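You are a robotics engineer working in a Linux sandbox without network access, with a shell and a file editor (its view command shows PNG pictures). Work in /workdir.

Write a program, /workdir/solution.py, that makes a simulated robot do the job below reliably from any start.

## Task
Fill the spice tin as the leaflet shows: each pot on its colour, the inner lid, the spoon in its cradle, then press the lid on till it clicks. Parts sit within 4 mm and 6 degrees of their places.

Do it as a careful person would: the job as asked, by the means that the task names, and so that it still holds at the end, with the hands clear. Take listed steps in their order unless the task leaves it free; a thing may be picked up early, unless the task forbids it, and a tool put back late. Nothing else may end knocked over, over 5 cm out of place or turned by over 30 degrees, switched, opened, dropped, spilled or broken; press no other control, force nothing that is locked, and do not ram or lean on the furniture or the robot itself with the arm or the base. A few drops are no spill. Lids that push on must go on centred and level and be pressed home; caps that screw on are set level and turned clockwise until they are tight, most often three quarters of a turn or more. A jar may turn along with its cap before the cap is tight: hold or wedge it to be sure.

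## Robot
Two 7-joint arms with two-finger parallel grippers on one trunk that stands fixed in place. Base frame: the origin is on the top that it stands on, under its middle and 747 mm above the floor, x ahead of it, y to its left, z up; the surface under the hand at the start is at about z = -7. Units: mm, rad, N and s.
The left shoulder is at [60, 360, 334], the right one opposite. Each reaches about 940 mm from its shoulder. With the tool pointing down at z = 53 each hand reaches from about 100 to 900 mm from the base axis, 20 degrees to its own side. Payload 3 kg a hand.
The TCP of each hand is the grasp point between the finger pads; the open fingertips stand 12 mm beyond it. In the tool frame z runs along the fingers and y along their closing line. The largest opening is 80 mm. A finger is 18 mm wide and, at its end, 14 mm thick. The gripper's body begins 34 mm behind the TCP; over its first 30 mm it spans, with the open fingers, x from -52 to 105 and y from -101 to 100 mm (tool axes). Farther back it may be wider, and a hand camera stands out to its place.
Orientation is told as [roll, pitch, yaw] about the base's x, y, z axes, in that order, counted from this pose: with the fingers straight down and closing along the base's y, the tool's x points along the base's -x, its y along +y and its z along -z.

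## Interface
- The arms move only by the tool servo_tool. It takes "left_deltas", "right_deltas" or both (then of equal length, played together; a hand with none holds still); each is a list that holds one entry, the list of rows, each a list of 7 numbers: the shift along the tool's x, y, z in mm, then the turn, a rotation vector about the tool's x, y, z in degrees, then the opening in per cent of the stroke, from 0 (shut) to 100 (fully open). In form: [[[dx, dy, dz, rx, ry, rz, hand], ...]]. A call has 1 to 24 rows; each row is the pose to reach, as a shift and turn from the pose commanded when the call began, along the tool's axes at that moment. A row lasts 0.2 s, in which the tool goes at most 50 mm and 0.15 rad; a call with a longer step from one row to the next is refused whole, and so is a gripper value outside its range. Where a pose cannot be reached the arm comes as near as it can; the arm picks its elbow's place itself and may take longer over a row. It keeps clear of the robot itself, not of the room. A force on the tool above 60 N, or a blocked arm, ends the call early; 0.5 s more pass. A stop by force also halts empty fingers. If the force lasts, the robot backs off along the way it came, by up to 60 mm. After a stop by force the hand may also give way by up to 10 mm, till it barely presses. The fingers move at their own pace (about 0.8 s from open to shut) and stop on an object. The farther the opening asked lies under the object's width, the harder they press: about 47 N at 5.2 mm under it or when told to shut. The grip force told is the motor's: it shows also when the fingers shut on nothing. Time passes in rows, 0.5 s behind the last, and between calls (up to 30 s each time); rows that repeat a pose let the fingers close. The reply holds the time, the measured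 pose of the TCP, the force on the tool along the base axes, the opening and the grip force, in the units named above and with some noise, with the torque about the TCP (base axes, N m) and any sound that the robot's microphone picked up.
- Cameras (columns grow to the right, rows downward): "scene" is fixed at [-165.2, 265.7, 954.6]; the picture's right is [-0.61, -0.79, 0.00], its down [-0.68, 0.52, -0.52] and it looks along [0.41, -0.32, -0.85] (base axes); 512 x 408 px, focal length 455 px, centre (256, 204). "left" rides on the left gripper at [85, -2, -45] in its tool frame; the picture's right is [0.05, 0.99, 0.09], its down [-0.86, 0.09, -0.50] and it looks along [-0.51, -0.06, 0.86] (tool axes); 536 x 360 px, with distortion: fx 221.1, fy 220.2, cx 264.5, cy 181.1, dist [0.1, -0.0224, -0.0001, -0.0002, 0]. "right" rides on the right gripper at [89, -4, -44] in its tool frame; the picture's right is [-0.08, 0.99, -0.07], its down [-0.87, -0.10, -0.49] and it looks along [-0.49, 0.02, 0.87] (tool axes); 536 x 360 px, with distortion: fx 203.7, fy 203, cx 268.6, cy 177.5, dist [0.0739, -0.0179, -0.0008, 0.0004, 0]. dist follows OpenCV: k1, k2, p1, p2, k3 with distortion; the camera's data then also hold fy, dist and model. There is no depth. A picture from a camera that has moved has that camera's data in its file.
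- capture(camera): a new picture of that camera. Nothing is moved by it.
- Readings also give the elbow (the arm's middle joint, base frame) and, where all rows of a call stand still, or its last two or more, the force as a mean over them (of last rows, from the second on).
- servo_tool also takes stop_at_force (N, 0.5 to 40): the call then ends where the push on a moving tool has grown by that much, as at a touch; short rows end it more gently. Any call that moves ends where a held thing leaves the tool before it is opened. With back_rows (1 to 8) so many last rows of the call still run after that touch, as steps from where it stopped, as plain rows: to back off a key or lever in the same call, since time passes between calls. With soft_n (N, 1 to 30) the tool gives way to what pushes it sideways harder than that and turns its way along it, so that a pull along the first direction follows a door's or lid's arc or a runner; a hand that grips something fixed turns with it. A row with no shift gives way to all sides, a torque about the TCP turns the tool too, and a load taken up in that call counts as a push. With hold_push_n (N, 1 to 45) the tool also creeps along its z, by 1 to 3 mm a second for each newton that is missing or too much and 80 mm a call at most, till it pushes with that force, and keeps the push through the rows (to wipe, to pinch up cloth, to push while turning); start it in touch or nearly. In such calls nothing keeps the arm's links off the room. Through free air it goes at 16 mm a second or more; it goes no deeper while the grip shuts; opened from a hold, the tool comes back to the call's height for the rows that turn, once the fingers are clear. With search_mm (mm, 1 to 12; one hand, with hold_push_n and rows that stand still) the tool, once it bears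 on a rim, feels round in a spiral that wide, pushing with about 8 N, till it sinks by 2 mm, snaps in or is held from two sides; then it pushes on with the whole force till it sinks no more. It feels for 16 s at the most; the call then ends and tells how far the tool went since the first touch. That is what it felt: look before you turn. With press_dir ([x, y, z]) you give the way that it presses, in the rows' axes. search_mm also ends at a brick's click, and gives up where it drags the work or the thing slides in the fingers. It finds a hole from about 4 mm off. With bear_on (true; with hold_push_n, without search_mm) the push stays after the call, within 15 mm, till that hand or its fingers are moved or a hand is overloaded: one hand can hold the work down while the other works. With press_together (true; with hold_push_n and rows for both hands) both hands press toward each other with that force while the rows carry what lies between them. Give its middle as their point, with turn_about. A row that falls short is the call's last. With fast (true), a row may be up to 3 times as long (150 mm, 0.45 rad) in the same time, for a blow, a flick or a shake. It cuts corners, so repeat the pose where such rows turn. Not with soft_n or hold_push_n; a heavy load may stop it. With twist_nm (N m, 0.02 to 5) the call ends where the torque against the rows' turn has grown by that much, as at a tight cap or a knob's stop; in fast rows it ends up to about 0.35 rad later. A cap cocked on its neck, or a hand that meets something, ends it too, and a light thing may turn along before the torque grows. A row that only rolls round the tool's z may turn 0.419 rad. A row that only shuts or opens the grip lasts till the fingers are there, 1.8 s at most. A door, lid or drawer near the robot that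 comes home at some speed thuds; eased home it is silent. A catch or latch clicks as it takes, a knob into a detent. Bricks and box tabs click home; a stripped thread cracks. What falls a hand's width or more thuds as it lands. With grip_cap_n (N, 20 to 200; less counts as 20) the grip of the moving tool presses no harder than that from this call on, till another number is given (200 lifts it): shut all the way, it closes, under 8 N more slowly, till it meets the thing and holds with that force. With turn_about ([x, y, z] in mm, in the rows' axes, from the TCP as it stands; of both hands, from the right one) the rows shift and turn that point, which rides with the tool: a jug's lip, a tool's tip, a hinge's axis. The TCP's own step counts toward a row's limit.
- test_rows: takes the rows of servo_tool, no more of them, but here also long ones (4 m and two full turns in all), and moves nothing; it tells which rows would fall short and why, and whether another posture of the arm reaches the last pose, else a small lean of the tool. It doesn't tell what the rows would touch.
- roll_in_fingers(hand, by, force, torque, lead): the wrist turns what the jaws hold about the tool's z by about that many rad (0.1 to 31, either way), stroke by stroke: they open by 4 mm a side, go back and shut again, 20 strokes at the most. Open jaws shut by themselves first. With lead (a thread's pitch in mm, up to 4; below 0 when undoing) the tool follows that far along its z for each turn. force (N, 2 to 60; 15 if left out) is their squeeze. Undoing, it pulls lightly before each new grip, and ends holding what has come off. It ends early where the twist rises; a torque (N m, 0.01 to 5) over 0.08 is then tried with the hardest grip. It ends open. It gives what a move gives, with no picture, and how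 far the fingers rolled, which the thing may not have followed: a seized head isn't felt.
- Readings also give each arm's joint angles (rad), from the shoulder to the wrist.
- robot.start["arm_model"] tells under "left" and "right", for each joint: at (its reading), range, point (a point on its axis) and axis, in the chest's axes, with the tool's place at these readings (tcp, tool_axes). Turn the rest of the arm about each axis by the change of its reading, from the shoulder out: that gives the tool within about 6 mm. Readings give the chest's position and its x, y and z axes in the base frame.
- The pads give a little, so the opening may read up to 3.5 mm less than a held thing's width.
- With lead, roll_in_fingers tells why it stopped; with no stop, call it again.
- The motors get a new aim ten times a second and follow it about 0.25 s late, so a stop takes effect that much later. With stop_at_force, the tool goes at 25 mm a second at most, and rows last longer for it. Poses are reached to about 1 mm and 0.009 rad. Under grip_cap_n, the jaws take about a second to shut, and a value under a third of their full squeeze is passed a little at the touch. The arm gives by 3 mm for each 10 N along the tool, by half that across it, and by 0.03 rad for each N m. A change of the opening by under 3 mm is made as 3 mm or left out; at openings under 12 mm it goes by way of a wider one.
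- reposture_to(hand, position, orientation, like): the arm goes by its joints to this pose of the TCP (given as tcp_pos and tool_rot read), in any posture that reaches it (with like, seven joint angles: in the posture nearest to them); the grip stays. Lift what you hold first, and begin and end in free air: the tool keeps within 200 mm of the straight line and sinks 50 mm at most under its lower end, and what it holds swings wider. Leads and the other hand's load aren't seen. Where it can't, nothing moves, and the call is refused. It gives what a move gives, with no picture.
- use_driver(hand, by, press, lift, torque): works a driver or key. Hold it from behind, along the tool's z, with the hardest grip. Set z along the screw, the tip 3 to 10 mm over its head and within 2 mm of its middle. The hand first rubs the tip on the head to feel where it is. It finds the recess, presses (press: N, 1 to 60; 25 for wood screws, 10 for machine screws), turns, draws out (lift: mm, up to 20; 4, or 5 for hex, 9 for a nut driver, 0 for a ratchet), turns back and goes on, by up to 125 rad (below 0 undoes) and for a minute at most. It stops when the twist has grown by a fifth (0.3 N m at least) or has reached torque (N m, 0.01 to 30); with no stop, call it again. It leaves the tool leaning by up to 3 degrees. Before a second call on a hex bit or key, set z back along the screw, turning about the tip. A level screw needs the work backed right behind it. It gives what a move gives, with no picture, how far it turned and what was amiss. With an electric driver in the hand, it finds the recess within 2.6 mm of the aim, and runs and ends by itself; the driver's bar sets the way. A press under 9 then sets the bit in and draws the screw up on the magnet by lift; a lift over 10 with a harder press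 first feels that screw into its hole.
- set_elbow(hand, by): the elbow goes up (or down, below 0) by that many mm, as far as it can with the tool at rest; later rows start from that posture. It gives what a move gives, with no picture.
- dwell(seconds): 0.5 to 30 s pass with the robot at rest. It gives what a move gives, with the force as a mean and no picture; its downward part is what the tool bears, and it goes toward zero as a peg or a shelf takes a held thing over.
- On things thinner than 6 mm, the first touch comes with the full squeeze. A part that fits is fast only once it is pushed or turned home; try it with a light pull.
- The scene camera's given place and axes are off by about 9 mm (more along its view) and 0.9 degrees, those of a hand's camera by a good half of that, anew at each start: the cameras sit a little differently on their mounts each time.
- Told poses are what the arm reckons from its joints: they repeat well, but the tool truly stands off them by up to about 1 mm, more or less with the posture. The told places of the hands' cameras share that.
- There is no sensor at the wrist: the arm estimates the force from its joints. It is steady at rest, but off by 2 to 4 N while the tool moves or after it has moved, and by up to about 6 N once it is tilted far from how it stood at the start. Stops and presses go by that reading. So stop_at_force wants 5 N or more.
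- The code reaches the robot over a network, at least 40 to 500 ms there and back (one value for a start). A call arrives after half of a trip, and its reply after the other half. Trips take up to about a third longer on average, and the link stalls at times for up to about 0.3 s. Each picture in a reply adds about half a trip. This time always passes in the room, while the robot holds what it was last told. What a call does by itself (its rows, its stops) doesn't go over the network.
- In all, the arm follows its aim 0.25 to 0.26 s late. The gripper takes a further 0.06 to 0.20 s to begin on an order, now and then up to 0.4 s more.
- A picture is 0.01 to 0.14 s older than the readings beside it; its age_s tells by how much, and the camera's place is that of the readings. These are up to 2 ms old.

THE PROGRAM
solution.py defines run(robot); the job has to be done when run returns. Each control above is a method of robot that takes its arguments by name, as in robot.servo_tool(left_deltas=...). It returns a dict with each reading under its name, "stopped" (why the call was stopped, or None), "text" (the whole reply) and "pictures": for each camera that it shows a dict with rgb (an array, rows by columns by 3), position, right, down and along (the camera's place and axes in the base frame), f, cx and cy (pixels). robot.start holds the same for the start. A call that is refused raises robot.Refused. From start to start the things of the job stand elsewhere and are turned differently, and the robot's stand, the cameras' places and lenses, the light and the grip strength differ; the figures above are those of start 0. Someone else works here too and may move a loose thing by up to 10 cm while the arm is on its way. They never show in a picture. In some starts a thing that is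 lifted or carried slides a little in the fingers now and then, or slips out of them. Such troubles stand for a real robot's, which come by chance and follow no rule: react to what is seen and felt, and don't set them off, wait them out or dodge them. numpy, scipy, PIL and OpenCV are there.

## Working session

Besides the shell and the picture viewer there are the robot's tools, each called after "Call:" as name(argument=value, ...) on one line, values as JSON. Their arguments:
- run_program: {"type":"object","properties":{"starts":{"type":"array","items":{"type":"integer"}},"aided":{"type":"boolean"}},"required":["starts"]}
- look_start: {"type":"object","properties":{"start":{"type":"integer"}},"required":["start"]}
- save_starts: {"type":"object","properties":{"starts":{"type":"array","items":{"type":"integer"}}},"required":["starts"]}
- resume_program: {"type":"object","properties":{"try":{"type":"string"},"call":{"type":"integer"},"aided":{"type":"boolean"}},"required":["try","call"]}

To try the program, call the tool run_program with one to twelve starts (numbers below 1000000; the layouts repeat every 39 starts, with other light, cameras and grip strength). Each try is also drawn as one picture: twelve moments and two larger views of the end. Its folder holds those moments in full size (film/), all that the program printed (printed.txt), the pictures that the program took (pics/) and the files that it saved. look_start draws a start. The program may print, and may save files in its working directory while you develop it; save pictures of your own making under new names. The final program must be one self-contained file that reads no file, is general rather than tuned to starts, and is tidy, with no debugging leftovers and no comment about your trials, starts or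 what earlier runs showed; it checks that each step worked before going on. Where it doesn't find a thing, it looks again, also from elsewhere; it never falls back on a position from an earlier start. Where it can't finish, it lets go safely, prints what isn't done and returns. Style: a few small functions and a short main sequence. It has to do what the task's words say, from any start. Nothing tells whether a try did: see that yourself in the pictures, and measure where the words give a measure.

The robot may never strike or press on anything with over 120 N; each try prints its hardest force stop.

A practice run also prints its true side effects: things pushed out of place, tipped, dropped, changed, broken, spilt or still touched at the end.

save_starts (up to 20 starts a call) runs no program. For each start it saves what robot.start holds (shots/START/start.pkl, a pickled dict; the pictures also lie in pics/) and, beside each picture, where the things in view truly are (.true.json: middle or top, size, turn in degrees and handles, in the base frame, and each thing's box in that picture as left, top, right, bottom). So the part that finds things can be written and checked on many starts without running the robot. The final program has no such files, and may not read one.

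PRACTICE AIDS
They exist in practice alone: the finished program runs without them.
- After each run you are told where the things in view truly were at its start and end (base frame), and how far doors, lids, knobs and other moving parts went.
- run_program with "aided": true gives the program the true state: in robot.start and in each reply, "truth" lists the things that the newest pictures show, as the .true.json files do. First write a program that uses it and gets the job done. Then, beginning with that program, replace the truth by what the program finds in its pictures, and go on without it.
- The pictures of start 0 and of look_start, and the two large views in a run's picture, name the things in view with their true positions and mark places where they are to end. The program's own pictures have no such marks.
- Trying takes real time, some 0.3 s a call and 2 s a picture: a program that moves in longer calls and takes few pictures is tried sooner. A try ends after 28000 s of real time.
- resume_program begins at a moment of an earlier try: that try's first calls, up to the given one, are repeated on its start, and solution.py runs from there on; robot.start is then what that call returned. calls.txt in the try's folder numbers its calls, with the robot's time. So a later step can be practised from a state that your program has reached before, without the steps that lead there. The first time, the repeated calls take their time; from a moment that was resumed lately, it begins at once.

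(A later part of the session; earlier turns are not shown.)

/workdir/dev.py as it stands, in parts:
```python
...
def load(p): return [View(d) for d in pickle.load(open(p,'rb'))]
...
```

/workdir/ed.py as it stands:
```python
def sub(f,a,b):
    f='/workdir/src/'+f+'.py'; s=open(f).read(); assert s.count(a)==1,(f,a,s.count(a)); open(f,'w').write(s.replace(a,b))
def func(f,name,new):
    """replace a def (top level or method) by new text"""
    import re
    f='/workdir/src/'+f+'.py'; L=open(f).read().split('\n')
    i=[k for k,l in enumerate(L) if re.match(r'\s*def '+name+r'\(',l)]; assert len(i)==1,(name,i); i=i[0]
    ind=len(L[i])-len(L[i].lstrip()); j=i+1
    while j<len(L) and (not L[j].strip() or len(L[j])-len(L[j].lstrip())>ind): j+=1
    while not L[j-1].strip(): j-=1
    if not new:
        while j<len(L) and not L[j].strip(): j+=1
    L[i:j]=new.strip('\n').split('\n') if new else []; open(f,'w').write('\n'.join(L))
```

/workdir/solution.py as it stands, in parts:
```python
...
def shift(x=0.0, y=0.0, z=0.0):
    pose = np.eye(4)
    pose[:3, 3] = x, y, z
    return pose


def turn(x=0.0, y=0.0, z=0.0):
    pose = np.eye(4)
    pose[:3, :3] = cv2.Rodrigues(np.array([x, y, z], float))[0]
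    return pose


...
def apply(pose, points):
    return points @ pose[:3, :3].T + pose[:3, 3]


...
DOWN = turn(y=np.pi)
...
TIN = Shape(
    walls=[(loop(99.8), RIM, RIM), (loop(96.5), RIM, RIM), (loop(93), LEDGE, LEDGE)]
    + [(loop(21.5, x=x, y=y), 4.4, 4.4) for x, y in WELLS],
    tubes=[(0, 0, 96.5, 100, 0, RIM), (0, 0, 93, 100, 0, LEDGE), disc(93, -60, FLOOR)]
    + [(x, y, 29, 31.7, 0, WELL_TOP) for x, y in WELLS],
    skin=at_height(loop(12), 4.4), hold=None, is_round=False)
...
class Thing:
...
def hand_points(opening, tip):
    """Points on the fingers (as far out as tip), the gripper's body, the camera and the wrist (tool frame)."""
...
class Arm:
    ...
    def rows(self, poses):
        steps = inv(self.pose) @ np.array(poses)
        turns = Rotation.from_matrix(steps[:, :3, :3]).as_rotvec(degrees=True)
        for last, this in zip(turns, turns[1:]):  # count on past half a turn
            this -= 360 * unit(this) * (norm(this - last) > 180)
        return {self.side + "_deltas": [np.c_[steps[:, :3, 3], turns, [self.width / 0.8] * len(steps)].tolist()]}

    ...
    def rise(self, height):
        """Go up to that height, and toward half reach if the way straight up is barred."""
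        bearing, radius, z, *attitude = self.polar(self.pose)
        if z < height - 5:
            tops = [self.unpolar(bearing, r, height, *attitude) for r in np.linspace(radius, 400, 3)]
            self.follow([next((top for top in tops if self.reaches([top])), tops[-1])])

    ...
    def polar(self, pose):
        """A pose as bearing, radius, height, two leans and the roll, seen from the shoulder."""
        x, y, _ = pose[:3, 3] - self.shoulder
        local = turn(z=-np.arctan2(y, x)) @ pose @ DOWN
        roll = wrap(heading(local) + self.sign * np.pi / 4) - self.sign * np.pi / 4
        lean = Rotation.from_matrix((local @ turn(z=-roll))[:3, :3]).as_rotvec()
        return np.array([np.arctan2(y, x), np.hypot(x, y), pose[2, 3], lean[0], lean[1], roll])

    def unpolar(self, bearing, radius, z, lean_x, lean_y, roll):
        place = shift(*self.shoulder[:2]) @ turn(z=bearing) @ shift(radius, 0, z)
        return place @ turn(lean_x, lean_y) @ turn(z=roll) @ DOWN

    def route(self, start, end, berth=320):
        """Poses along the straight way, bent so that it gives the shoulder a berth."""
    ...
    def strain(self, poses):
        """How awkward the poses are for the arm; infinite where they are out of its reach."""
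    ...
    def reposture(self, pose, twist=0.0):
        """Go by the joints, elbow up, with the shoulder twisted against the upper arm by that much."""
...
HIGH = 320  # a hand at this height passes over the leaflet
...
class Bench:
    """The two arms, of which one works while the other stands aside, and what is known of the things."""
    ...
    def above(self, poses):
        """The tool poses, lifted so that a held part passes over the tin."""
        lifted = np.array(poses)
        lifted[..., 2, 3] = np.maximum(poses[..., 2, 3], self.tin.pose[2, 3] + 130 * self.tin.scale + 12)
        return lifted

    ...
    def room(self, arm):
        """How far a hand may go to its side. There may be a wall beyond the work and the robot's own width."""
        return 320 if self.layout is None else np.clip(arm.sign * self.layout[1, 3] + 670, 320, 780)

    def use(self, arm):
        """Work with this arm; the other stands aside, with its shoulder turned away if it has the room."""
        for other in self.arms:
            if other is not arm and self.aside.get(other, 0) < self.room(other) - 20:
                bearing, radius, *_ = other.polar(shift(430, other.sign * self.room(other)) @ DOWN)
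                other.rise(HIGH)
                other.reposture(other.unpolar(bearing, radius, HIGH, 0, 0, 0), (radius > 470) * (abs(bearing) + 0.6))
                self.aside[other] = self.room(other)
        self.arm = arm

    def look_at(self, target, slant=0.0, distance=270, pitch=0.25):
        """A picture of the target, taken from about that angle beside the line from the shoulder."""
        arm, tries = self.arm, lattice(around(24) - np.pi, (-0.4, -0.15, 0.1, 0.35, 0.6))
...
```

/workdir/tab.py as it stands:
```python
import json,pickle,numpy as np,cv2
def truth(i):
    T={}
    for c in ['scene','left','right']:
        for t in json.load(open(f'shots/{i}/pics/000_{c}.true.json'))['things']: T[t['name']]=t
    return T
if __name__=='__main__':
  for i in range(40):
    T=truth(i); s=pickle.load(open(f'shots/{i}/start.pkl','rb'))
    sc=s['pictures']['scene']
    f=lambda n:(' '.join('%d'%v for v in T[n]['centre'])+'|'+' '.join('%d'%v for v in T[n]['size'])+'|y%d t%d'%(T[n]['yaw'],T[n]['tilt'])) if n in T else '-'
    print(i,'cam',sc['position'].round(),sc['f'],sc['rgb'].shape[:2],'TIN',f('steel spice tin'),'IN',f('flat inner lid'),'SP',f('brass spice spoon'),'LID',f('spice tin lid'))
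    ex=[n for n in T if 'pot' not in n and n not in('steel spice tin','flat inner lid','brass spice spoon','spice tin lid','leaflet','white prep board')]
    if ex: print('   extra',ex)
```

```bash
cd /workdir && awk '$1>=140 && $1<=215' runs/021_start14/log.txt | cut -c1-230 | awk '{k=$2 $5 $6; if ($2=="test" && n++>5) next; if ($2!="test") n=0; print}' | head -70; echo; awk '$1>=330 && $1<=387' runs/021_start27/log.txt | cut -c1-330 | awk '{if ($2=="test" && n++>3) next; if ($2!="test") n=0; print}' | tail -42
```

```text
 140.2      servo l [319.5 -38.   64.5] rot [  0.   0. -53.] F [-1.  -0.2  0.1] w 23.5 q [ 0.6  0.4  0.4  2.5 -0.4  0.4  0.3] 
 141.3      servo l [318.8 -37.7  89.7] rot [  0.   0. -53.] F [-0.9 -0.1 -1.1] w 23.5 q [ 0.5  0.3  0.4  2.5 -0.3  0.4  0.3] 
 142.9      servo l [319.5 -38.3 153.4] rot [  0.   0. -53.] F [-1.   0.8 -0.7] w 23.5 q [ 0.5  0.1  0.5  2.5 -0.1  0.6  0.1] 
 142.9   track #21 ok sc0.83 mm0.13 purple pot c[319.7 -38.4  41.5] yaw-87.4 tilt0.0 ERR [ 0.7  0.6 -0.5] ttilt 0 (0.1s)
 142.9   seated? True [0.8 0. ] (0.0s)
 142.9   track #21 ok sc0.77 mm0.00 tin c[319.9 -37.8  48. ] yaw-83.0 tilt0.0 ERR [0.9 0.2 0. ] dyaw 0.0 ttilt 0 (0.2s)
 142.9   seated? True [0.6 0. ] (0.0s)
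 142.9 PUT red pot
 142.9   seated? False [344.4  19.2] (0.0s)
 142.9   move right STOPOVER [310.1 202.4  10.9] (0.7s)
 145.9      servo l [319.3 -38.  319.7] rot [  0.   0. -53.] F [-0.1  0.3 -0.9] w 23.5 q [ 0.5 -0.2  0.5  2.3  0.1  1.  -0. ] 
 148.7      repos l [430.  631.8 320.2] rot [ 0.  0. 36.] F [ 0.1  0.3 -0.7] w 23.5 q [-0.6 -0.2 -0.   2.4 -0.   1.   0. ] 
 151.5      repos r [106.8 117.  319.2] rot [-0.  0. 95.] F [1.  1.5 0.5] w 80.1 q [ 1.4 -0.2  0.1  2.3  0.   1.  -0.2] 
 151.5      test right hand would fall short: row 6, 7, 8 (row 6: the arm would meet the robot's body; short by 4.0 mm and 0.017 rad; another posture of the arm reaches the last pose)
 151.5      test right hand would fall short: row 6, 7, 8 (row 6: the arm would meet the robot's body; short by 4.0 mm and 0.017 rad; another posture of the arm reaches the last pose)
 151.5      test right hand would fall short: row 6, 7, 8 (row 6: the arm would meet the robot's body; short by 4.0 mm and 0.017 rad; another posture of the arm reaches the last pose)
 151.5      test right hand would fall short: row 6, 7, 8 (row 6: the arm would meet the robot's body; short by 4.0 mm and 0.017 rad; another posture of the arm reaches the last pose)
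 151.5      test right hand would fall short: row 6, 7, 8, 9 (row 6: the arm would meet the robot's body; short by 21.0 mm and 0.07 rad; another posture of the arm reaches the last pose)
 151.5      test right hand would fall short: row 6, 7, 8, 9 (row 6: the arm would meet the robot's body; short by 21.0 mm and 0.07 rad; another posture of the arm reaches the last pose)
 151.5 TROUBLE the right arm can't move the red pot
 157.1      servo r [108.7 117.2 345.2] rot [-0. -0. 95.] F [-0.6 -0.1 -1.1] w 80.1 q [ 1.4 -0.2  0.1  2.3  0.   1.1 -0.2] 
 158.3      servo r [108.6 117.3 344.9] rot [-0. -0. 95.] F [-0.5 -0.1 -1. ] w 80.1 q [ 1.4 -0.2  0.1  2.3  0.   1.1 -0.2] 
 160.7      servo r [121.8 183.2 205.2] rot [ 0. -8. 83.] F [1.1 0.5 0.3] w 80.1 q [ 1.4  0.1  0.1  2.3 -0.   0.6  0. ] 
 163.1      servo r [ 76.9 175.  237.3] rot [ 0. -9. 53.] F [ 0.7  0.5 -0.6] w 80.1 q [ 1.4  0.   0.1  2.3 -0.1  0.7  0.7] 
 163.1      test right hand would fall short: row 1, 2, 3, 4, 5, 6 (row 1: the arm would meet the other arm; short by 5.0 mm and 0.07 rad; another posture of the arm reaches the last pose)
 163.1      test right hand would fall short: row 1, 2, 3, 4, 5, 6 (row 1: the arm would meet the other arm; short by 5.0 mm and 0.07 rad; another posture of the arm reaches the last pose)
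 163.1      test right hand would fall short: row 1 (row 1: the arm would meet the other arm; short by 35.0 mm and 0.0 rad; another posture of the arm reaches the last pose)
 165.4      servo r [ 76.  107.2 319.8] rot [ 0. -9. 54.] F [ 0.6  0.8 -0.1] w 80.1 q [ 1.6 -0.3  0.   2.5 -0.1  0.9  0.7] 
 169.2      repos r [182.8 103.4 320. ] rot [  0.  -0. 159.] F [-0.4  1.1  0.5] w 80.1 q [ 1.3 -0.2 -0.   2.3 -0.   1.  -1.5] 
 171.3      servo r [212.6 214.3 237.2] rot [  0.  -8. 159.] F [-0.1  0.1 -0.1] w 80.1 q [ 1.3  0.2 -0.   2.   0.2  0.9 -1.6] 
 171.3   SEEK #26 True red pot c[130.5 247.4  32.8] yaw5.5 tilt19.5 ERR [-0.5 -0.6 -0.2] ttilt 20 (2.3s)
 171.3   track #26 LOST sc0.00 mm-1.00 tin c[319.9 -37.8  48. ] yaw-83.0 tilt0.0 ERR [0.9 0.2 0. ] dyaw 0.0 ttilt 0 (0.0s)
 178.6      servo r [333.3 -20.4 215.4] rot [ 0. 20. 51.] F [ 0.7  2.  -0.3] w 80.1 q [ 1.1  0.  -0.2  2.3  0.   1.2 -0. ] 
 178.6   track #27 ok sc0.86 mm0.00 tin c[318.9 -37.9  48. ] yaw-83.1 tilt0.0 ERR [-0.1  0.1  0. ] dyaw -0.1 ttilt 0 (0.1s)
 178.6   seated? False [344.   19.5] (0.0s)
 178.6   move right STOPOVER [310.1 202.4  10.9] (0.7s)
 178.6      test right hand would fall short: row 6, 7, 8 (row 6: the arm would meet the other arm; short by 5.0 mm and 0.017 rad; another posture of the arm reaches the last pose)
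 178.6      test right hand would fall short: row 6, 7, 8 (row 6: the arm would meet the other arm; short by 5.0 mm and 0.017 rad; another posture of the arm reaches the last pose)
 178.6      test right hand would fall short: row 6, 7, 8 (row 6: the arm would meet the other arm; short by 5.0 mm and 0.017 rad; another posture of the arm reaches the last pose)
 178.6      test right hand would fall short: row 6, 7, 8 (row 6: the arm would meet the other arm; short by 5.0 mm and 0.017 rad; another posture of the arm reaches the last pose)
 178.6      test right hand would fall short: row 6, 7, 8 (row 6: the arm would meet the other arm; short by 5.0 mm and 0.017 rad; another posture of the arm reaches the last pose)
 178.6      test right hand would fall short: row 6, 7, 8, 9 (row 6: the arm would meet the other arm; short by 5.0 mm and 0.017 rad; another posture of the arm reaches the last pose)
 183.2      servo r [333.  -19.9 320.3] rot [ 0. 20. 51.] F [0.  1.  0.1] w 80.1 q [ 1.1 -0.1 -0.2  2.2 -0.   1.4  0. ] 
 185.5      repos r [108.7 117.3 319.7] rot [  0.   0. 144.] F [ 0.1  0.8 -0.1] w 80.1 q [ 1.4 -0.2  0.1  2.3  0.   1.  -1.1] 
 185.5      test right hand would fall short: row 3, 4, 5, 6, 7, 8, 9 (row 3: the arm would meet the other arm; short by 22.0 mm and 0.035 rad; another posture of the arm reaches the last pose)
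 185.5      test right hand would fall short: row 3, 4, 5, 6, 7, 8, 9 (row 3: the arm would meet the other arm; short by 22.0 mm and 0.035 rad; another posture of the arm reaches the last pose)
 185.5      test right hand would fall short: row 3, 4, 5, 6, 7, 8, 9 (row 3: the arm would meet the other arm; short by 22.0 mm and 0.035 rad; another posture of the arm reaches the last pose)
 185.5      test right hand would fall short: row 3, 4, 5, 6, 7, 8, 9 (row 3: the arm would meet the other arm; short by 22.0 mm and 0.035 rad; another posture of the arm reaches the last pose)
 185.5      test right hand would fall short: row 3, 4, 5, 6, 7, 8, 9, 10, 11, 12, 13 (row 3: the arm would meet the other arm; short by 22.0 mm and 0.035 rad; another posture of the arm reaches the last pose)
 185.5      test right hand would fall short: row 3, 4, 5, 6, 7, 8, 9, 10, 11, 12, 13, 14 (row 3: the arm would meet the other arm; short by 22.0 mm and 0.035 rad; another posture of the arm reaches the last pose)
 185.5 TROUBLE the right arm can't move the red pot
 190.8      servo r [108.5 117.5 345.2] rot [  0.   0. 144.] F [-0.1  0.3  0. ] w 80.1 q [ 1.5 -0.2  0.   2.3  0.   1.1 -1. ] 
 192.0      servo r [108.5 117.5 344.7] rot [  0.   0. 144.] F [-0.1  0.3  0.1] w 80.1 q [ 1.5 -0.2  0.   2.3  0.   1.1 -1. ] 
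 195.6      servo r [123.8 185.  206.2] rot [ 0. -9. 83.] F [0.8 0.2 0.7] w 80.1 q [ 1.4  0.1  0.1  2.3 -0.   0.6  0. ] 
 195.6      test right hand would fall short: row 2, 3, 4, 5, 6 (row 2: the arm would meet the other arm; short by 18.0 mm and 0.279 rad; another posture of the arm reaches the last pose)
 195.6      test right hand would fall short: row 2, 3, 4, 5, 6 (row 2: the arm would meet the other arm; short by 18.0 mm and 0.279 rad; another posture of the arm reaches the last pose)
 195.6      test right hand would fall short: row 1 (row 1: the arm would meet the other arm; short by 84.0 mm and 0.0 rad; no clear posture reaches the last pose from here; it does with the tool turned by [0.209, 0.1
 198.2      servo r [114.5 110.2 319.4] rot [ 0. -9. 83.] F [0.2 1.6 0.5] w 80.1 q [ 1.4 -0.3  0.   2.5  0.   0.8 -0. ] 
 201.7      repos r [178.6 105.1 319.6] rot [   0.   -0. -172.] F [-0.2  1.5  0. ] w 80.1 q [ 1.3 -0.2  0.   2.3  0.   1.  -2. ] 
 201.7      test right hand would fall short: row 3, 4, 5, 6 (row 3: the arm would meet the other arm; short by 23.0 mm and 0.017 rad; another posture of the arm reaches the last pose)
 201.7      test right hand would fall short: row 3, 4, 5, 6 (row 3: the arm would meet the other arm; short by 23.0 mm and 0.017 rad; another posture of the arm reaches the last pose)
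 201.7 TROUBLE the right arm finds no way
 203.2      servo r [178.3 105.3 345.2] rot [   0.    0. -172.] F [ 0.   0.8 -0.6] w 80.1 q [ 1.3 -0.2  0.   2.3  0.   1.1 -2. ] 
 204.4      servo r [178.4 105.3 344.8] rot [   0.    0. -172.] F [ 0.   0.8 -0.4] w 80.1 q [ 1.3 -0.2  0.   2.3  0.   1.1 -2. ] 
 209.2      servo r [123.  184.  205.2] rot [-0. -9. 83.] F [0.  1.  0.2] w 80.1 q [ 1.3  0.1  0.2  2.3 -0.   0.6  0. ] 
 209.2      test right hand would fall short: row 2, 3, 4, 5, 6 (row 2: the arm would meet the other arm; short by 16.0 mm and 0.227 rad; no clear posture reaches the last pose from here; it does with the tool turned 
 209.2      test right hand would fall short: row 2, 3, 4, 5, 6 (row 2: the arm would meet the other arm; short by 16.0 mm and 0.227 rad; no clear posture reaches the last pose from here; it does with the tool turned 
 209.2      test right hand would fall short: row 1 (row 1: the arm would meet the other arm; short by 85.0 mm and 0.0 rad; no clear posture reaches the last pose from here; it does with the tool turned by [0.209, 0.1
 211.8      servo r [115.3 110.9 320. ] rot [-0. -9. 83.] F [-0.2  0.9  0.9] w 80.1 q [ 1.3 -0.3  0.1  2.5  0.1  0.8 -0. ] 
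 214.3      repos r [165.4 108.4 320. ] rot [-0.  0.  8.] F [0.5 0.6 1.1] w 80.1 q [ 1.3 -0.2  0.1  2.3  0.   1.   1.2] 

 337.8   track #51 ok sc0.78 mm0.22 blue pot c[323.2 108.1  33.8] yaw-90.9 tilt0.0 ERR [ 0.2  1.1 -0.2] ttilt 0 (0.1s)
 337.8   seated? False [297.4   0. ] (0.0s)
 337.8   seated? False [297.4   0. ] (0.0s)
 337.8   move right (0.1s)
 340.1      servo l [327.  104.6 320. ] rot [ -0.  10. -31.] F [-0.8  0.3 -0.3] w 24.7 q [-0.3 -0.7  0.9  2.5  0.5  1.4 -0.3] 
 344.4      repos l [429.6 780.1 320. ] rot [-0. -0. 49.] F [-0.5 -0.8  0.4] w 24.7 q [ 0.3  0.1 -1.2  2.   0.1  1.1 -0.1] 
 347.8      repos r [295.4  58.3 319.9] rot [ -0.   0. 164.] F [ 0.9 -0.4  1.2] w 80.1 q [ 1.  -0.2  0.   2.3  0.   1.  -1.8] 
 347.8      test right hand would fall short: row 14 (row 14: the arm would meet the other arm; short by 22.0 mm and 0.052 rad; another posture of the arm reaches the last pose)
 347.8      test right hand would fall short: row 14 (row 14: the arm would meet the other arm; short by 22.0 mm and 0.035 rad; another posture of the arm reaches the last pose)
 347.8      test right hand would fall short: row 14 (row 14: the arm would meet the other arm; short by 22.0 mm and 0.052 rad; another posture of the arm reaches the last pose)
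 347.8      test right hand would fall short: row 14 (row 14: the arm would meet the other arm; short by 22.0 mm and 0.017 rad; another posture of the arm reaches the last pose)
 352.7      servo r [323.1 107.5 153.7] rot [  0.   0. 179.] F [-0.5 -1.3  1.6] w 31.5 q [ 1.   0.2  0.1  2.3 -0.   0.6 -2. ] 
 352.7   track #52 ok sc0.75 mm0.11 blue pot c[322.8 106.6  33.9] yaw-91.9 tilt0.0 ERR [-0.2 -0.4 -0.1] ttilt 0 (0.1s)
 355.5      servo r [322.8 106.7 155.9] rot [ -0.  10. 163.] F [0.1 0.3 1.4] w 31.5 q [ 1.2  0.2 -0.1  2.3 -0.3  0.6 -1.6] 
 358.8      servo r [318.  107.6  89.6] rot [  0.  10. 163.] F [0.6 0.3 1.1] w 31.5 q [ 1.2  0.4 -0.1  2.3 -0.3  0.5 -1.5] 
 358.8   track #53 ok sc0.78 mm0.16 blue pot c[323.  106.7  34. ] yaw-94.0 tilt0.0 ERR [-0.  -0.3  0. ] ttilt 0 (0.1s)
 361.6      servo r [322.7 106.3  59.8] rot [  0.  10. 161.] F [1.9 0.3 0.4] w 31.5 q [ 1.2  0.5 -0.1  2.3 -0.3  0.4 -1.4] 
 363.3      servo r [322.  107.   59.7] rot [  0.  10. 161.] F [1.4 1.  1.1] w 15.6 q [ 1.2  0.5 -0.1  2.3 -0.3  0.4 -1.4] 
 365.2      servo r [322.4 106.6 155.4] rot [  0.  10. 161.] F [ 0.9 -0.1 -1.8] w 15.6 q [ 1.1  0.2 -0.1  2.3 -0.3  0.6 -1.5] 
 371.1      servo r [247.3 395.8 154.2] rot [   0.   10. -136.] F [ 0.3 -0.4 -0.4] w 15.6 q [ 0.7  1.2  1.1  1.2 -1.2  1.2 -2.1] 
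 371.1   track #54 ok sc0.73 mm0.00 tin c[307.3 428.   44.9] yaw-90.6 tilt0.0 ERR [ 0.3 -1.  -0.1] dyaw 0.4 ttilt 0 (0.2s)
 371.1   track held #54 ok sc0.76 mm-1.00 blue pot c[248.  396.1 128.5] yaw-94.2 tilt0.6 ERR [ 0.  -0.9 -0.5] ttilt 0 (0.1s)
 375.4      servo r [247.5 395.   80.5] rot [   0.   11. -136.] F [1.4 0.5 0.7] w 15.6 q [ 0.8  1.3  1.   1.2 -1.2  1.1 -2.1] 
 378.7      servo r [248.8 394.7  64.3] rot [  -0.   11. -135.] F [-0.1  0.9  2.6] w 15.6 q [ 0.8  1.3  1.   1.2 -1.2  1.  -2.1] stopped in row 12 (right hand): TOUCH
 378.7   lower ok dz 0.8 (0.1s)
 380.2      servo r [248.8 394.7  64.3] rot [  -0.   11. -135.] F [0.1 1.  2.2] w 24.7 q [ 0.8  1.3  1.   1.2 -1.2  1.  -2.1] 
 381.3      servo r [245.7 391.4  88.3] rot [  -0.   11. -135.] F [0.7 1.6 0.4] w 24.7 q [ 0.7  1.2  1.   1.2 -1.2  1.1 -2.1] 
 383.0      servo r [245.5 390.5 154.9] rot [  -0.   11. -135.] F [ 0.   1.  -0.7] w 24.7 q [ 0.7  1.1  1.   1.3 -1.1  1.1 -2.1] 
 383.0   track #56 ok sc0.71 mm0.28 blue pot c[250.  395.6  38.2] yaw-95.3 tilt0.0 ERR [ 1.  -0.4 -0.8] ttilt 0 (0.1s)
 383.0   seated? True [0.9 0. ] (0.0s)
 383.0   track #56 ok sc0.75 mm0.00 tin c[307.3 428.3  44.9] yaw-90.6 tilt0.0 ERR [ 0.3 -0.7 -0.1] dyaw 0.4 ttilt 0 (0.4s)
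 383.0   seated? True [0.9 0. ] (0.0s)
 383.0 PUT black pot
 383.0   seated? False [362.4   0. ] (0.0s)
 383.0   move left (0.0s)
 383.0      test right hand would fall short: row 1 (row 1: the arm would meet the other arm; short by 163.0 mm and 0.0 rad; no clear posture reaches the last pose from here; it does with the tool turned by [0.175, 0.
 383.0      test right hand would fall short: row 1 (row 1: the arm would meet the other arm; short by 244.0 mm and 0.0 rad; another posture of the arm reaches the last pose)
 383.0      test right hand would fall short: row 1 (row 1: the arm would meet the other arm; short by 374.0 mm and 0.0 rad; another posture of the arm reaches the last pose)
 385.4      servo r [238.2 361.7 168.4] rot [  -0.   11. -135.] F [ 1.  -0.1  1.4] w 24.7 q [ 0.6  1.1  1.1  1.4 -1.1  1.1 -2. ] right hand out of reach, approached as far as the arm can: row 1 (row 1: the arm would meet the other arm; short by 8.0 mm and 0.0 rad)
 385.4 TROUBLE the right arm stopped: out of reach
 386.4      servo r [238.4 362.2 168.3] rot [  -0.   11. -135.] F [ 0.  -0.8  1.4] w 24.7 q [ 0.6  1.1  1.1  1.4 -1.1  1.1 -2.1] right hand out of reach, approached as far as the arm can: row 1 (row 1: the arm would meet the other arm; short by 8.0 mm and 0.0 rad)
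 386.4 TROUBLE the right arm stopped: out of reach
```

View /workdir/runs/021_start14/film.png

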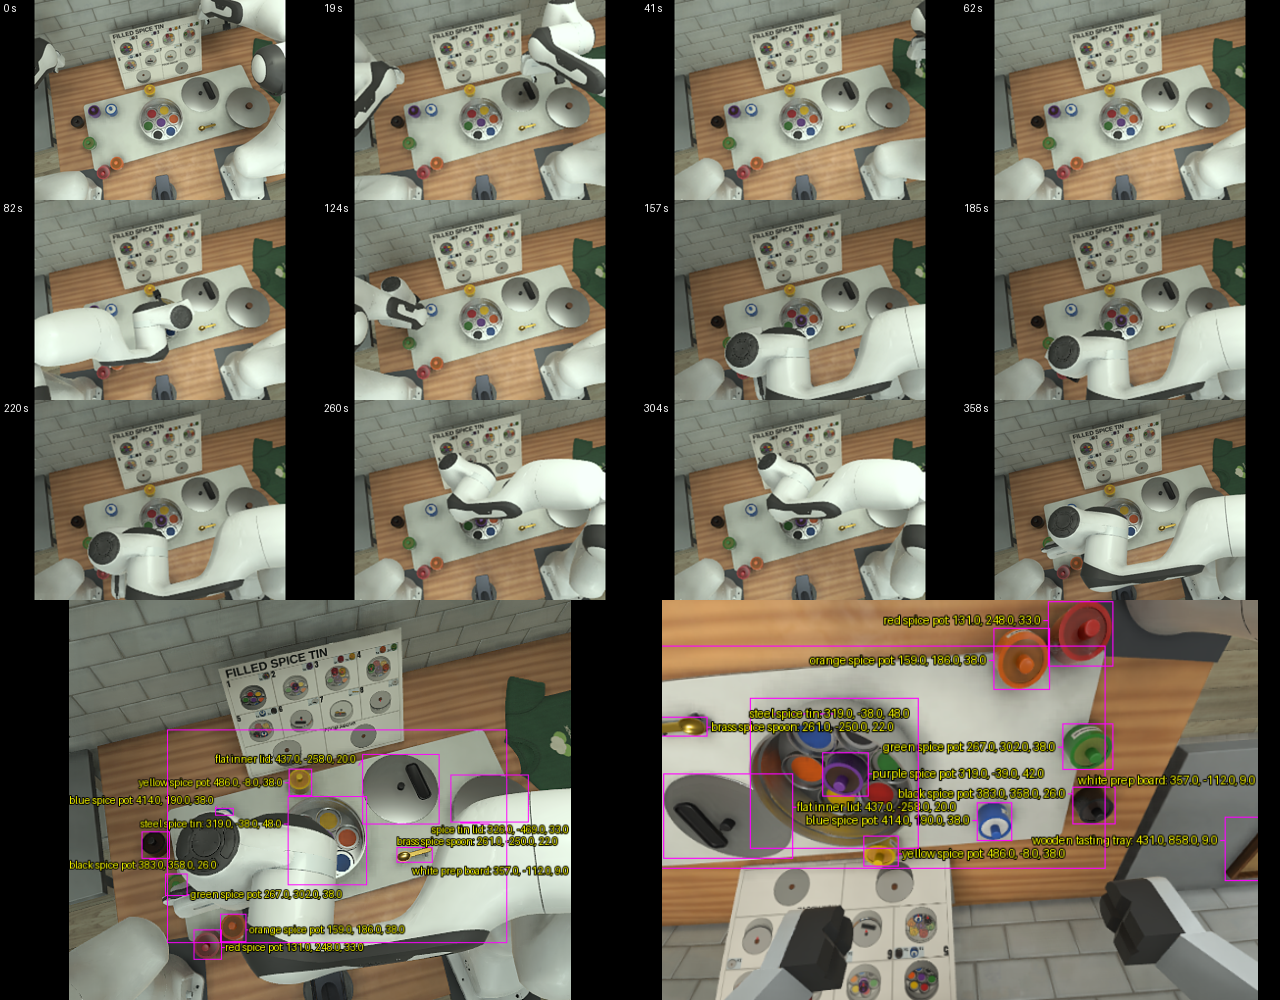

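Call:
save_starts(starts=[53,92,131,170,66,105,144,74,113,152])

```text
shots/53: start.pkl, pics/000_scene.true.json, pics/000_right.true.json, pics/000_left.true.json
shots/92: start.pkl, pics/000_scene.true.json, pics/000_right.true.json, pics/000_left.true.json
shots/131: start.pkl, pics/000_scene.true.json, pics/000_right.true.json, pics/000_left.true.json
shots/170: start.pkl, pics/000_scene.true.json, pics/000_right.true.json, pics/000_left.true.json
shots/66: start.pkl, pics/000_scene.true.json, pics/000_right.true.json, pics/000_left.true.json
shots/105: start.pkl, pics/000_scene.true.json, pics/000_right.true.json, pics/000_left.true.json
shots/144: start.pkl, pics/000_scene.true.json, pics/000_right.true.json, pics/000_left.true.json
shots/74: start.pkl, pics/000_scene.true.json, pics/000_right.true.json, pics/000_left.true.json
shots/113: start.pkl, pics/000_scene.true.json, pics/000_right.true.json, pics/000_left.true.json
shots/152: start.pkl, pics/000_scene.true.json, pics/000_right.true.json, pics/000_left.true.json
```

```bash
cd /workdir && cat tmp/t13.py; cat src/explore_arm.py | head -40; cat src/exp_common.py; ls shots | wc -l; ls shots/14 shots/14/pics
```

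```text
import sys; sys.path.insert(0,'/workdir/tmp')
from t4 import *
def md(b,p,a,st):
    m=b.options(a,p,st)[0]; return '%s%d/%d,%d'%(a.side[0].upper(),m.cost,np.degrees(np.arccos(-m.take[2,2]))+.5,np.degrees(np.arccos(-m.leave[2,2]))+.5)+(' w%d'%m.opening if p.is_toppled else '')
b=mkbench(4); p=b.parts[0]
for yaw in (0,):
    p.pose=shift(307,-156,35.5)@turn(z=yaw-.1)@turn(x=-np.pi/2)@shift(z=-p.height/2); t0=time.time()
    try: a,st=next_move(b,p); print(yaw,md(b,p,a,st),desc(p.at(st)),round(time.time()-t0,1))
    except Trouble as e: print(yaw,e,round(time.time()-t0,1))
for i in (0,4,5,15,21,23,27,29,31,34,35,37):
    b=mkbench(i); out=[]; t0=time.time()
    for p in b.parts:
        s=p.name[:3]+':'
        for _ in range(3):
            a,st=next_move(b,p); s+=md(b,p,a,st); b.arm=a; p.pose=b.goal(p,st)
            if st is None: break
            s+='>'
        out.append(s)
    print(i,' '.join(out),round(time.time()-t0,1))
import pickle, time
class Arm:
    def __init__(self, robot, side):
        self.robot, self.side = robot, side
        self.sign = 1 if side == "left" else -1
        self.shoulder = np.add(robot.start["chest position"], robot.start["arm_model"][side]["point"][0])
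        self.width = 80.0
        self.read(robot.start)
    def read(self, reply):
        self.pose = shift(*reply[self.side + "_tcp_pos"])
        self.pose[:3, :3] = Rotation.from_euler("xyz", reply[self.side + "_tool_rot"]).as_matrix()
        self.pose = self.pose @ DOWN
        self.reply = reply
        return reply
    def rows(self, poses):
        steps = [inv(self.pose) @ pose for pose in poses]
        return {self.side + "_deltas": [[[*s[:3, 3].tolist(), *Rotation.from_matrix(s[:3, :3]).as_rotvec(degrees=True).tolist(), self.width / 0.8] for s in steps]]}
    def polar(self, pose):
        x, y, _ = pose[:3, 3] - self.shoulder
        bearing = np.arctan2(y, x)
        local = turn(z=-bearing) @ pose @ DOWN
        middle = -self.sign * np.pi / 4
        roll = middle + wrap(heading(local) - middle)
        lean = Rotation.from_matrix((local @ turn(z=-roll))[:3, :3]).as_rotvec()
        return np.array([bearing, np.hypot(x, y), pose[2, 3], lean[0], lean[1], roll])
    def arc(self, a, b, count):
        return [shift(*self.shoulder[:2]) @ turn(z=bearing) @ shift(r, 0, z) @ turn(lx, ly) @ turn(z=roll) @ DOWN
                for bearing, r, z, lx, ly, roll in np.linspace(self.polar(a), self.polar(b), count + 1)[1:]]
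    def follow(self, corners, pace=45.0, **options):
        path, last = [], self.pose
        for corner in corners:
            step = inv(last) @ corner
            spin = Rotation.from_matrix(step[:3, :3]).as_rotvec()
            count = int(max(norm(step[:3, 3]) / pace, norm(spin) / 0.13)) + 1
            path += [last @ shift(*step[:3, 3] * k / count) @ turn(*spin * k / count) for k in range(1, count + 1)]
            last = corner
        for k in range(0, len(path), 24):
            reply = self.read(self.robot.servo_tool(**self.rows(path[k:k + 24]), **options))
            if reply["stopped"] or "out of reach" in reply["text"]:
                print('SHORT', extra(reply)); return False
LOG=open('log.txt','w')
def log(*a): print(*a,file=LOG,flush=True)
np.set_printoptions(precision=2,suppress=True,linewidth=200)
def tr(a,name):
    for cam in (a.side,'scene'):
        for t in a.robot.capture(camera=cam)['truth']:
            if name in t['name']: return t
def st(t): return (t['centre'],t['yaw'],t['tilt'],t['foot_top_z']) if t else None
def grip(a,w,n=4,**k):
    a.width=w; a.read(a.robot.servo_tool(**a.rows([a.pose]*n),**k)); return a.reply[a.side+'_opening'],a.reply[a.side+'_grip_force']
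def state(a): return a.pose[:3,3],a.reply[a.side+'_force'],a.reply[a.side+'_opening'],extra(a.reply)
def park(a): a.travel(shift(200,a.sign*780,330)@turn(z=a.sign*1.2)@DOWN)
def up(P,z): Q=P.copy(); Q[2,3]=z; return Q
50
shots/14:
pics
start.pkl

shots/14/pics:
000_left.json
000_left.png
000_left.true.json
000_right.json
000_right.png
000_right.true.json
000_scene.json
000_scene.png
000_scene.true.json
```

```bash
cd /workdir && cat tmp/t4.py; cat > tmp/u4.py <<'EOF'
import json,glob,numpy as np,os
def T(i):
    D={}
    for f in glob.glob(f'shots/{i}/pics/*.true.json'):
        j=json.load(open(f)); j=j if isinstance(j,list) else j.get('things',j)
        for t in j: D[t['name']]=t
    return D
for i in (14,53,92,131,170,27,66,105,144,35,74,113,152):
    D=T(i); print(i,D.get('steel spice tin',{}).get('centre'),[(n[:3],*map(int,t['centre'][:2]),t['tilt']) for n,t in sorted(D.items()) if 'pot' in n and 'spice' in n])
R=[]
for i in range(39):
    for n,t in T(i).items():
        if 'spice' in n or 'inner' in n:
            x,y=t['centre'][:2]; r=min(np.hypot(x-60,y-360),np.hypot(x-60,y+360))
            if r<200: R.append((round(r),i,n[:6],int(x),int(y),t['tilt']))
print(sorted(R))
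EOF
python3 tmp/u4.py
```

```text
import sys; sys.path.insert(0,'/workdir')
from dv import *
from tab import truth
class Rb: pass
def mkbench(i):
    T=truth(i)
    if 'steel spice tin' not in T: return None
    r=Rb(); r.start=pickle.load(open(f'shots/{i}/start.pkl','rb')); b=Bench(r)
    t=T['steel spice tin']; s=t['size'][0]/200
    def P(t,h): return shift(*t['centre'][:2],t['centre'][2]-t['size'][2]/2)@turn(z=np.radians(t['yaw']))
    b.tin=Thing('tin',TIN,s,P(t,0)); b.layout=b.tin.pose
    W=dict(zip('purple orange yellow red green black blue'.split(),WELLS))
    for n,tn,S,seat in [(c,c+' spice pot',POT,shift(*W[c],4)) for c in POT_COLOURS]+[('inner','flat inner lid',INNER_LID,shift(z=60)),('spoon','brass spice spoon',SPOON,CRADLE),('lid','spice tin lid',LID,shift(z=64))]:
        if tn in T: b.parts.append(Thing(n,S,s,P(T[tn],0),None,seat))
    return b
if __name__=='__main__':
  for i in range(39):
    b=mkbench(i)
    if not b: continue
    out=[]; t0=time.time(); b.arm=b.arms[0]
    for p in b.parts:
        a=best_arm(b,p,b.goal(p))
        if a is None:
            try: st=stopover(b,p); out.append(p.name[:3]+':RELAY')
            except Trouble: out.append(p.name[:3]+':NONE')
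        else:
            c,tk,lv=b.options(a,p,b.goal(p))[0]; b.arm=a
            out.append('%s:%s%d/%d'%(p.name[:3],a.side[0].upper(),c,round(np.degrees(np.arcsin(lv[2,0])))))
        p.pose=b.goal(p)
    print(i,b.tin.pose[:2,3].round(),' '.join(out),round(time.time()-t0,1))
14 None [('bla', 383, 358, 0), ('blu', 414, 190, 0), ('gre', 267, 302, 0), ('ora', 159, 186, 0), ('pur', 419, 272, 0), ('red', 131, 248, 20), ('yel', 486, -8, 0)]
53 None [('bla', 383, 358, 0), ('blu', 414, 190, 0), ('gre', 267, 302, 0), ('ora', 159, 186, 0), ('pur', 419, 272, 0), ('yel', 486, -8, 0)]
92 None [('bla', 383, 358, 0), ('blu', 414, 190, 0), ('gre', 267, 302, 0), ('ora', 159, 186, 0), ('pur', 419, 272, 0), ('yel', 486, -8, 0)]
131 [319.0, -38.0, 48.0] [('bla', 383, 358, 0), ('blu', 414, 190, 0), ('gre', 267, 302, 0), ('ora', 159, 186, 0), ('pur', 419, 272, 0), ('red', 128, 248, 18), ('yel', 486, -8, 0)]
170 None [('bla', 383, 358, 0), ('blu', 414, 190, 0), ('gre', 267, 302, 0), ('ora', 159, 186, 0), ('pur', 419, 272, 0), ('yel', 486, -8, 0)]
27 [306.0, 429.0, 45.0] [('bla', 319, 817, 0), ('blu', 228, 611, 0), ('gre', 449, 658, 0), ('ora', 439, 755, 0), ('pur', 352, 687, 0), ('red', 411, 572, 0), ('yel', 236, 731, 0)]
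66 [306.0, 429.0, 45.0] [('bla', 319, 817, 0), ('blu', 228, 611, 0), ('gre', 449, 658, 0), ('ora', 439, 755, 0), ('pur', 352, 687, 0), ('red', 411, 572, 0), ('yel', 236, 731, 0)]
105 [306.0, 429.0, 45.0] [('bla', 319, 817, 0), ('blu', 228, 611, 0), ('gre', 449, 658, 0), ('ora', 439, 755, 0), ('pur', 352, 687, 0), ('red', 411, 572, 0), ('yel', 236, 731, 0)]
144 None [('bla', 319, 817, 0), ('blu', 228, 611, 0), ('gre', 449, 658, 0), ('ora', 439, 755, 0), ('pur', 352, 687, 0), ('red', 411, 572, 0), ('yel', 236, 731, 0)]
35 [295.0, 349.0, 44.0] [('bla', 293, 612, 0), ('blu', 175, 651, 0), ('gre', 329, 748, 0), ('ora', 358, 543, 0), ('pur', 439, 630, 0), ('red', 136, 506, 17), ('yel', 429, 369, 0)]
74 None [('bla', 293, 612, 0), ('blu', 175, 651, 0), ('gre', 329, 748, 0), ('ora', 358, 543, 0), ('pur', 439, 630, 0), ('red', 135, 505, 17), ('yel', 429, 369, 0)]
113 None [('bla', 293, 612, 0), ('blu', 175, 651, 0), ('gre', 329, 748, 0), ('ora', 358, 543, 0), ('pur', 439, 630, 0), ('red', 135, 506, 17), ('yel', 429, 369, 0)]
152 None [('bla', 293, 612, 0), ('blu', 175, 651, 0), ('gre', 329, 748, 0), ('ora', 358, 543, 0), ('pur', 439, 630, 0), ('red', 134, 506, 16), ('yel', 429, 369, 0)]
[(133, 14, 'red sp', 131, 248, 20), (136, 23, 'red sp', 101, 230, 0), (148, 28, 'orange', 155, 246, 0), (159, 38, 'brass ', 198, -281, 0), (162, 16, 'green ', 176, 247, 0), (164, 22, 'black ', 219, 320, 0), (164, 36, 'yellow', 192, 262, 0), (165, 35, 'red sp', 136, 506, 17), (166, 4, 'brass ', 210, -290, 0), (168, 1, 'green ', 172, 235, 0), (168, 29, 'purple', 228, 364, 0), (170, 33, 'black ', 213, 286, 0), (172, 21, 'brass ', 217, -290, 0), (175, 23, 'brass ', 200, -255, 0), (177, 23, 'orange', 200, 251, 0), (178, 24, 'orange', 188, 483, 0), (178, 29, 'orange', 174, 497, 16), (180, 8, 'green ', 231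, 304, 0), (180, 11, 'brass ', 224, -286, 0), (181, 1, 'brass ', 216, -268, 0), (183, 32, 'brass ', 221, -273, 0), (185, 26, 'black ', 188, 226, 0), (186, 17, 'purple', 221, 266, 0), (191, 37, 'brass ', 230, -272, 5), (192, 13, 'brass ', 237, -285, 0), (193, 2, 'brass ', 225, -260, 0), (197, 21, 'green ', 205, 227, 0), (198, 17, 'brass ', 235, -268, 0), (198, 20, 'purple', 214, 235, 0), (199, 10, 'purple', 230, 257, 0)]
```

```bash
cd /workdir && cp -r src src_bak21 && cat > tmp/e2.py <<'EOF'
from ed import *
func('e_bench','use','''
    def use(self, arm):
        """Work with this arm. The other stands aside, its upper arm upright and its slim side toward the work."""
        for other in self.arms:
            if other is not arm and self.aside.get(other, 0) < self.room(other) - 20:
                bearing = np.arcsin((other.sign * self.room(other) - other.shoulder[1]) / UPRIGHT)
                toward = -other.sign * 0.6 if self.layout is None else other.polar(self.layout @ DOWN)[0]
                other.rise(HIGH)
                other.reposture(other.unpolar(bearing, UPRIGHT, HIGH, 0, 0, 0), other.sign * (bearing - toward))
                self.aside[other] = self.room(other)
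        self.arm = arm
''')
sub('e_bench',"LEANS = ","UPRIGHT = 510  # at this reach the upper arm stands upright, so that the shoulder can be twisted freely\nLEANS = ")
EOF
PYTHONPATH=. python3 tmp/e2.py; cat > tmp/x4.py <<'EOF'


import pickle
def run(robot):
    b=Bench(robot); b.layout=shift(320,-38,10)@turn(z=-np.pi/2); b.tin=Thing('tin',TIN,1.0,b.layout)
    rng=np.random.default_rng(1); out=[]
    for arm,mode in ((b.arms[1],'cross'),(b.arms[0],'own')):
        b.use(arm); other=b.arms[0]
        print(mode,robot.dwell(seconds=.5)['left_joint angles'])
        S=[]
        while len(S)<1100:
            r=rng.uniform(115,260); be=np.radians(rng.uniform(-80,15) if mode=='cross' else rng.uniform(-60,60))
            lean=np.radians(rng.uniform(-40,65)); side=np.radians(rng.uniform(-20,20))*(rng.random()<.4)
            P=shift(60+r*np.cos(be),360+r*np.sin(be),rng.choice([25,55,55,90]))@turn(z=rng.uniform(0,6.283))@turn(y=lean)@turn(x=side)@DOWN
            pts=apply(P,hand_points(30,12)); 
            if np.hypot(pts[:,0]-60,pts[:,1]-360).min()<55: continue
            roll=arm.polar(P)[5]+arm.sign*np.pi/4
            if abs(roll)>2.95: continue
            if mode=='cross' and not np.isfinite(arm.strain(P[None])[0]) and abs(roll)<2.75: continue
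            fl=apply(P,np.array([0,0,-207.]))
            if mode=='own' and np.hypot(fl[0]-60,fl[1]-360)<215: continue
            S.append((round(roll/.8),round(arm.polar(P)[0]/.7) if mode=='own' else 0,P))
        S.sort(key=lambda s:s[:2]); last=None
        for k1,k2,P in S:
            if (k1,k2)!=last:
                last=(k1,k2)
                try: arm.reposture(arm.unpolar(1.15 if mode=='cross' else k2*.7,480 if mode=='cross' else 380,HIGH,0,0,np.clip(k1*.8,-2.6,2.6)-arm.sign*np.pi/4)); b.aside.pop(arm,None)
                except Trouble as e: print(e)
            try: t=robot.test_rows(**arm.rows([*arm.route(arm.pose,b.above(P)),P]))['text']
            except robot.Refused as e: t='REFUSED'+str(e)
            out.append((mode,P,b.above(P),t))
    pickle.dump(out,open('reach.pkl','wb'))
EOF
cat src/[a-h]_*.py tmp/x4.py > solution.py
```

```text
(no output)
```

Call:
run_program(starts=[14], aided=true)

```text
start 14: the program ran to its end; ended at 525 s after 2240 calls; force stops 0; side effects: none; picture: runs/023_start14/film.png
truly, at the start (base frame, mm): yellow spice pot middle [486.0, -8.0, 38.0], turned -170.0 degrees; red spice pot middle [131.0, 248.0, 33.0], turned 153.0 degrees; green spice pot middle [267.0, 302.0, 38.0], turned -72.0 degrees; black spice pot middle [383.0, 358.0, 26.0], turned 119.0 degrees; blue spice pot middle [414.0, 190.0, 38.0], turned -154.0 degrees; orange spice pot middle [159.0, 186.0, 38.0], turned -90.0 degrees; purple spice pot middle [419.0, 272.0, 38.0], turned 92.0 degrees; flat inner lid middle [437.0, -258.0, 20.0], turned 10.0 degrees; brass spice spoon middle [261.0, -250.0, 22.0], turned -83.0 degrees; spice tin lid middle [326.0, -469.0, 33.0], turned -32.0 degrees; leaflet middle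 [644.0, -80.0, 132.0], turned -84.0 degrees
truly, at the end (base frame, mm): yellow spice pot middle [486.0, -8.0, 38.0], turned -170.0 degrees; red spice pot middle [131.0, 248.0, 33.0], turned 153.0 degrees; green spice pot middle [267.0, 302.0, 38.0], turned -72.0 degrees; black spice pot middle [383.0, 358.0, 26.0], turned 119.0 degrees; blue spice pot middle [414.0, 190.0, 38.0], turned -154.0 degrees; orange spice pot middle [159.0, 186.0, 38.0], turned -90.0 degrees; purple spice pot middle [419.0, 272.0, 38.0], turned 92.0 degrees; flat inner lid middle [437.0, -258.0, 20.0], turned 10.0 degrees; brass spice spoon middle [261.0, -250.0, 22.0], turned -83.0 degrees; spice tin lid middle [326.0, -469.0, 33.0], turned -32.0 degrees; green t-shirt middle [501.0, -764.0, 2.0], its own corners (two of the hem, then the upper outer ends) [[376.0, -986.0, 1.0], [675.0, -950.0, 2.0], [718.0, -637.0, 3.0], [261.0, -691.0, 3.0]], the middle of its top edge [480.0, -585.0, 1.0], 100% lying open; wooden tasting tray middle [431.0, 858.0, 9.0], turned -84.0 degrees
cross [0.771, -0.347, -1.257, 2.203, -0.372, 1.08, 0.278]
own [0.77, -0.347, -1.255, 2.203, -0.37, 1.079, 0.276]
```

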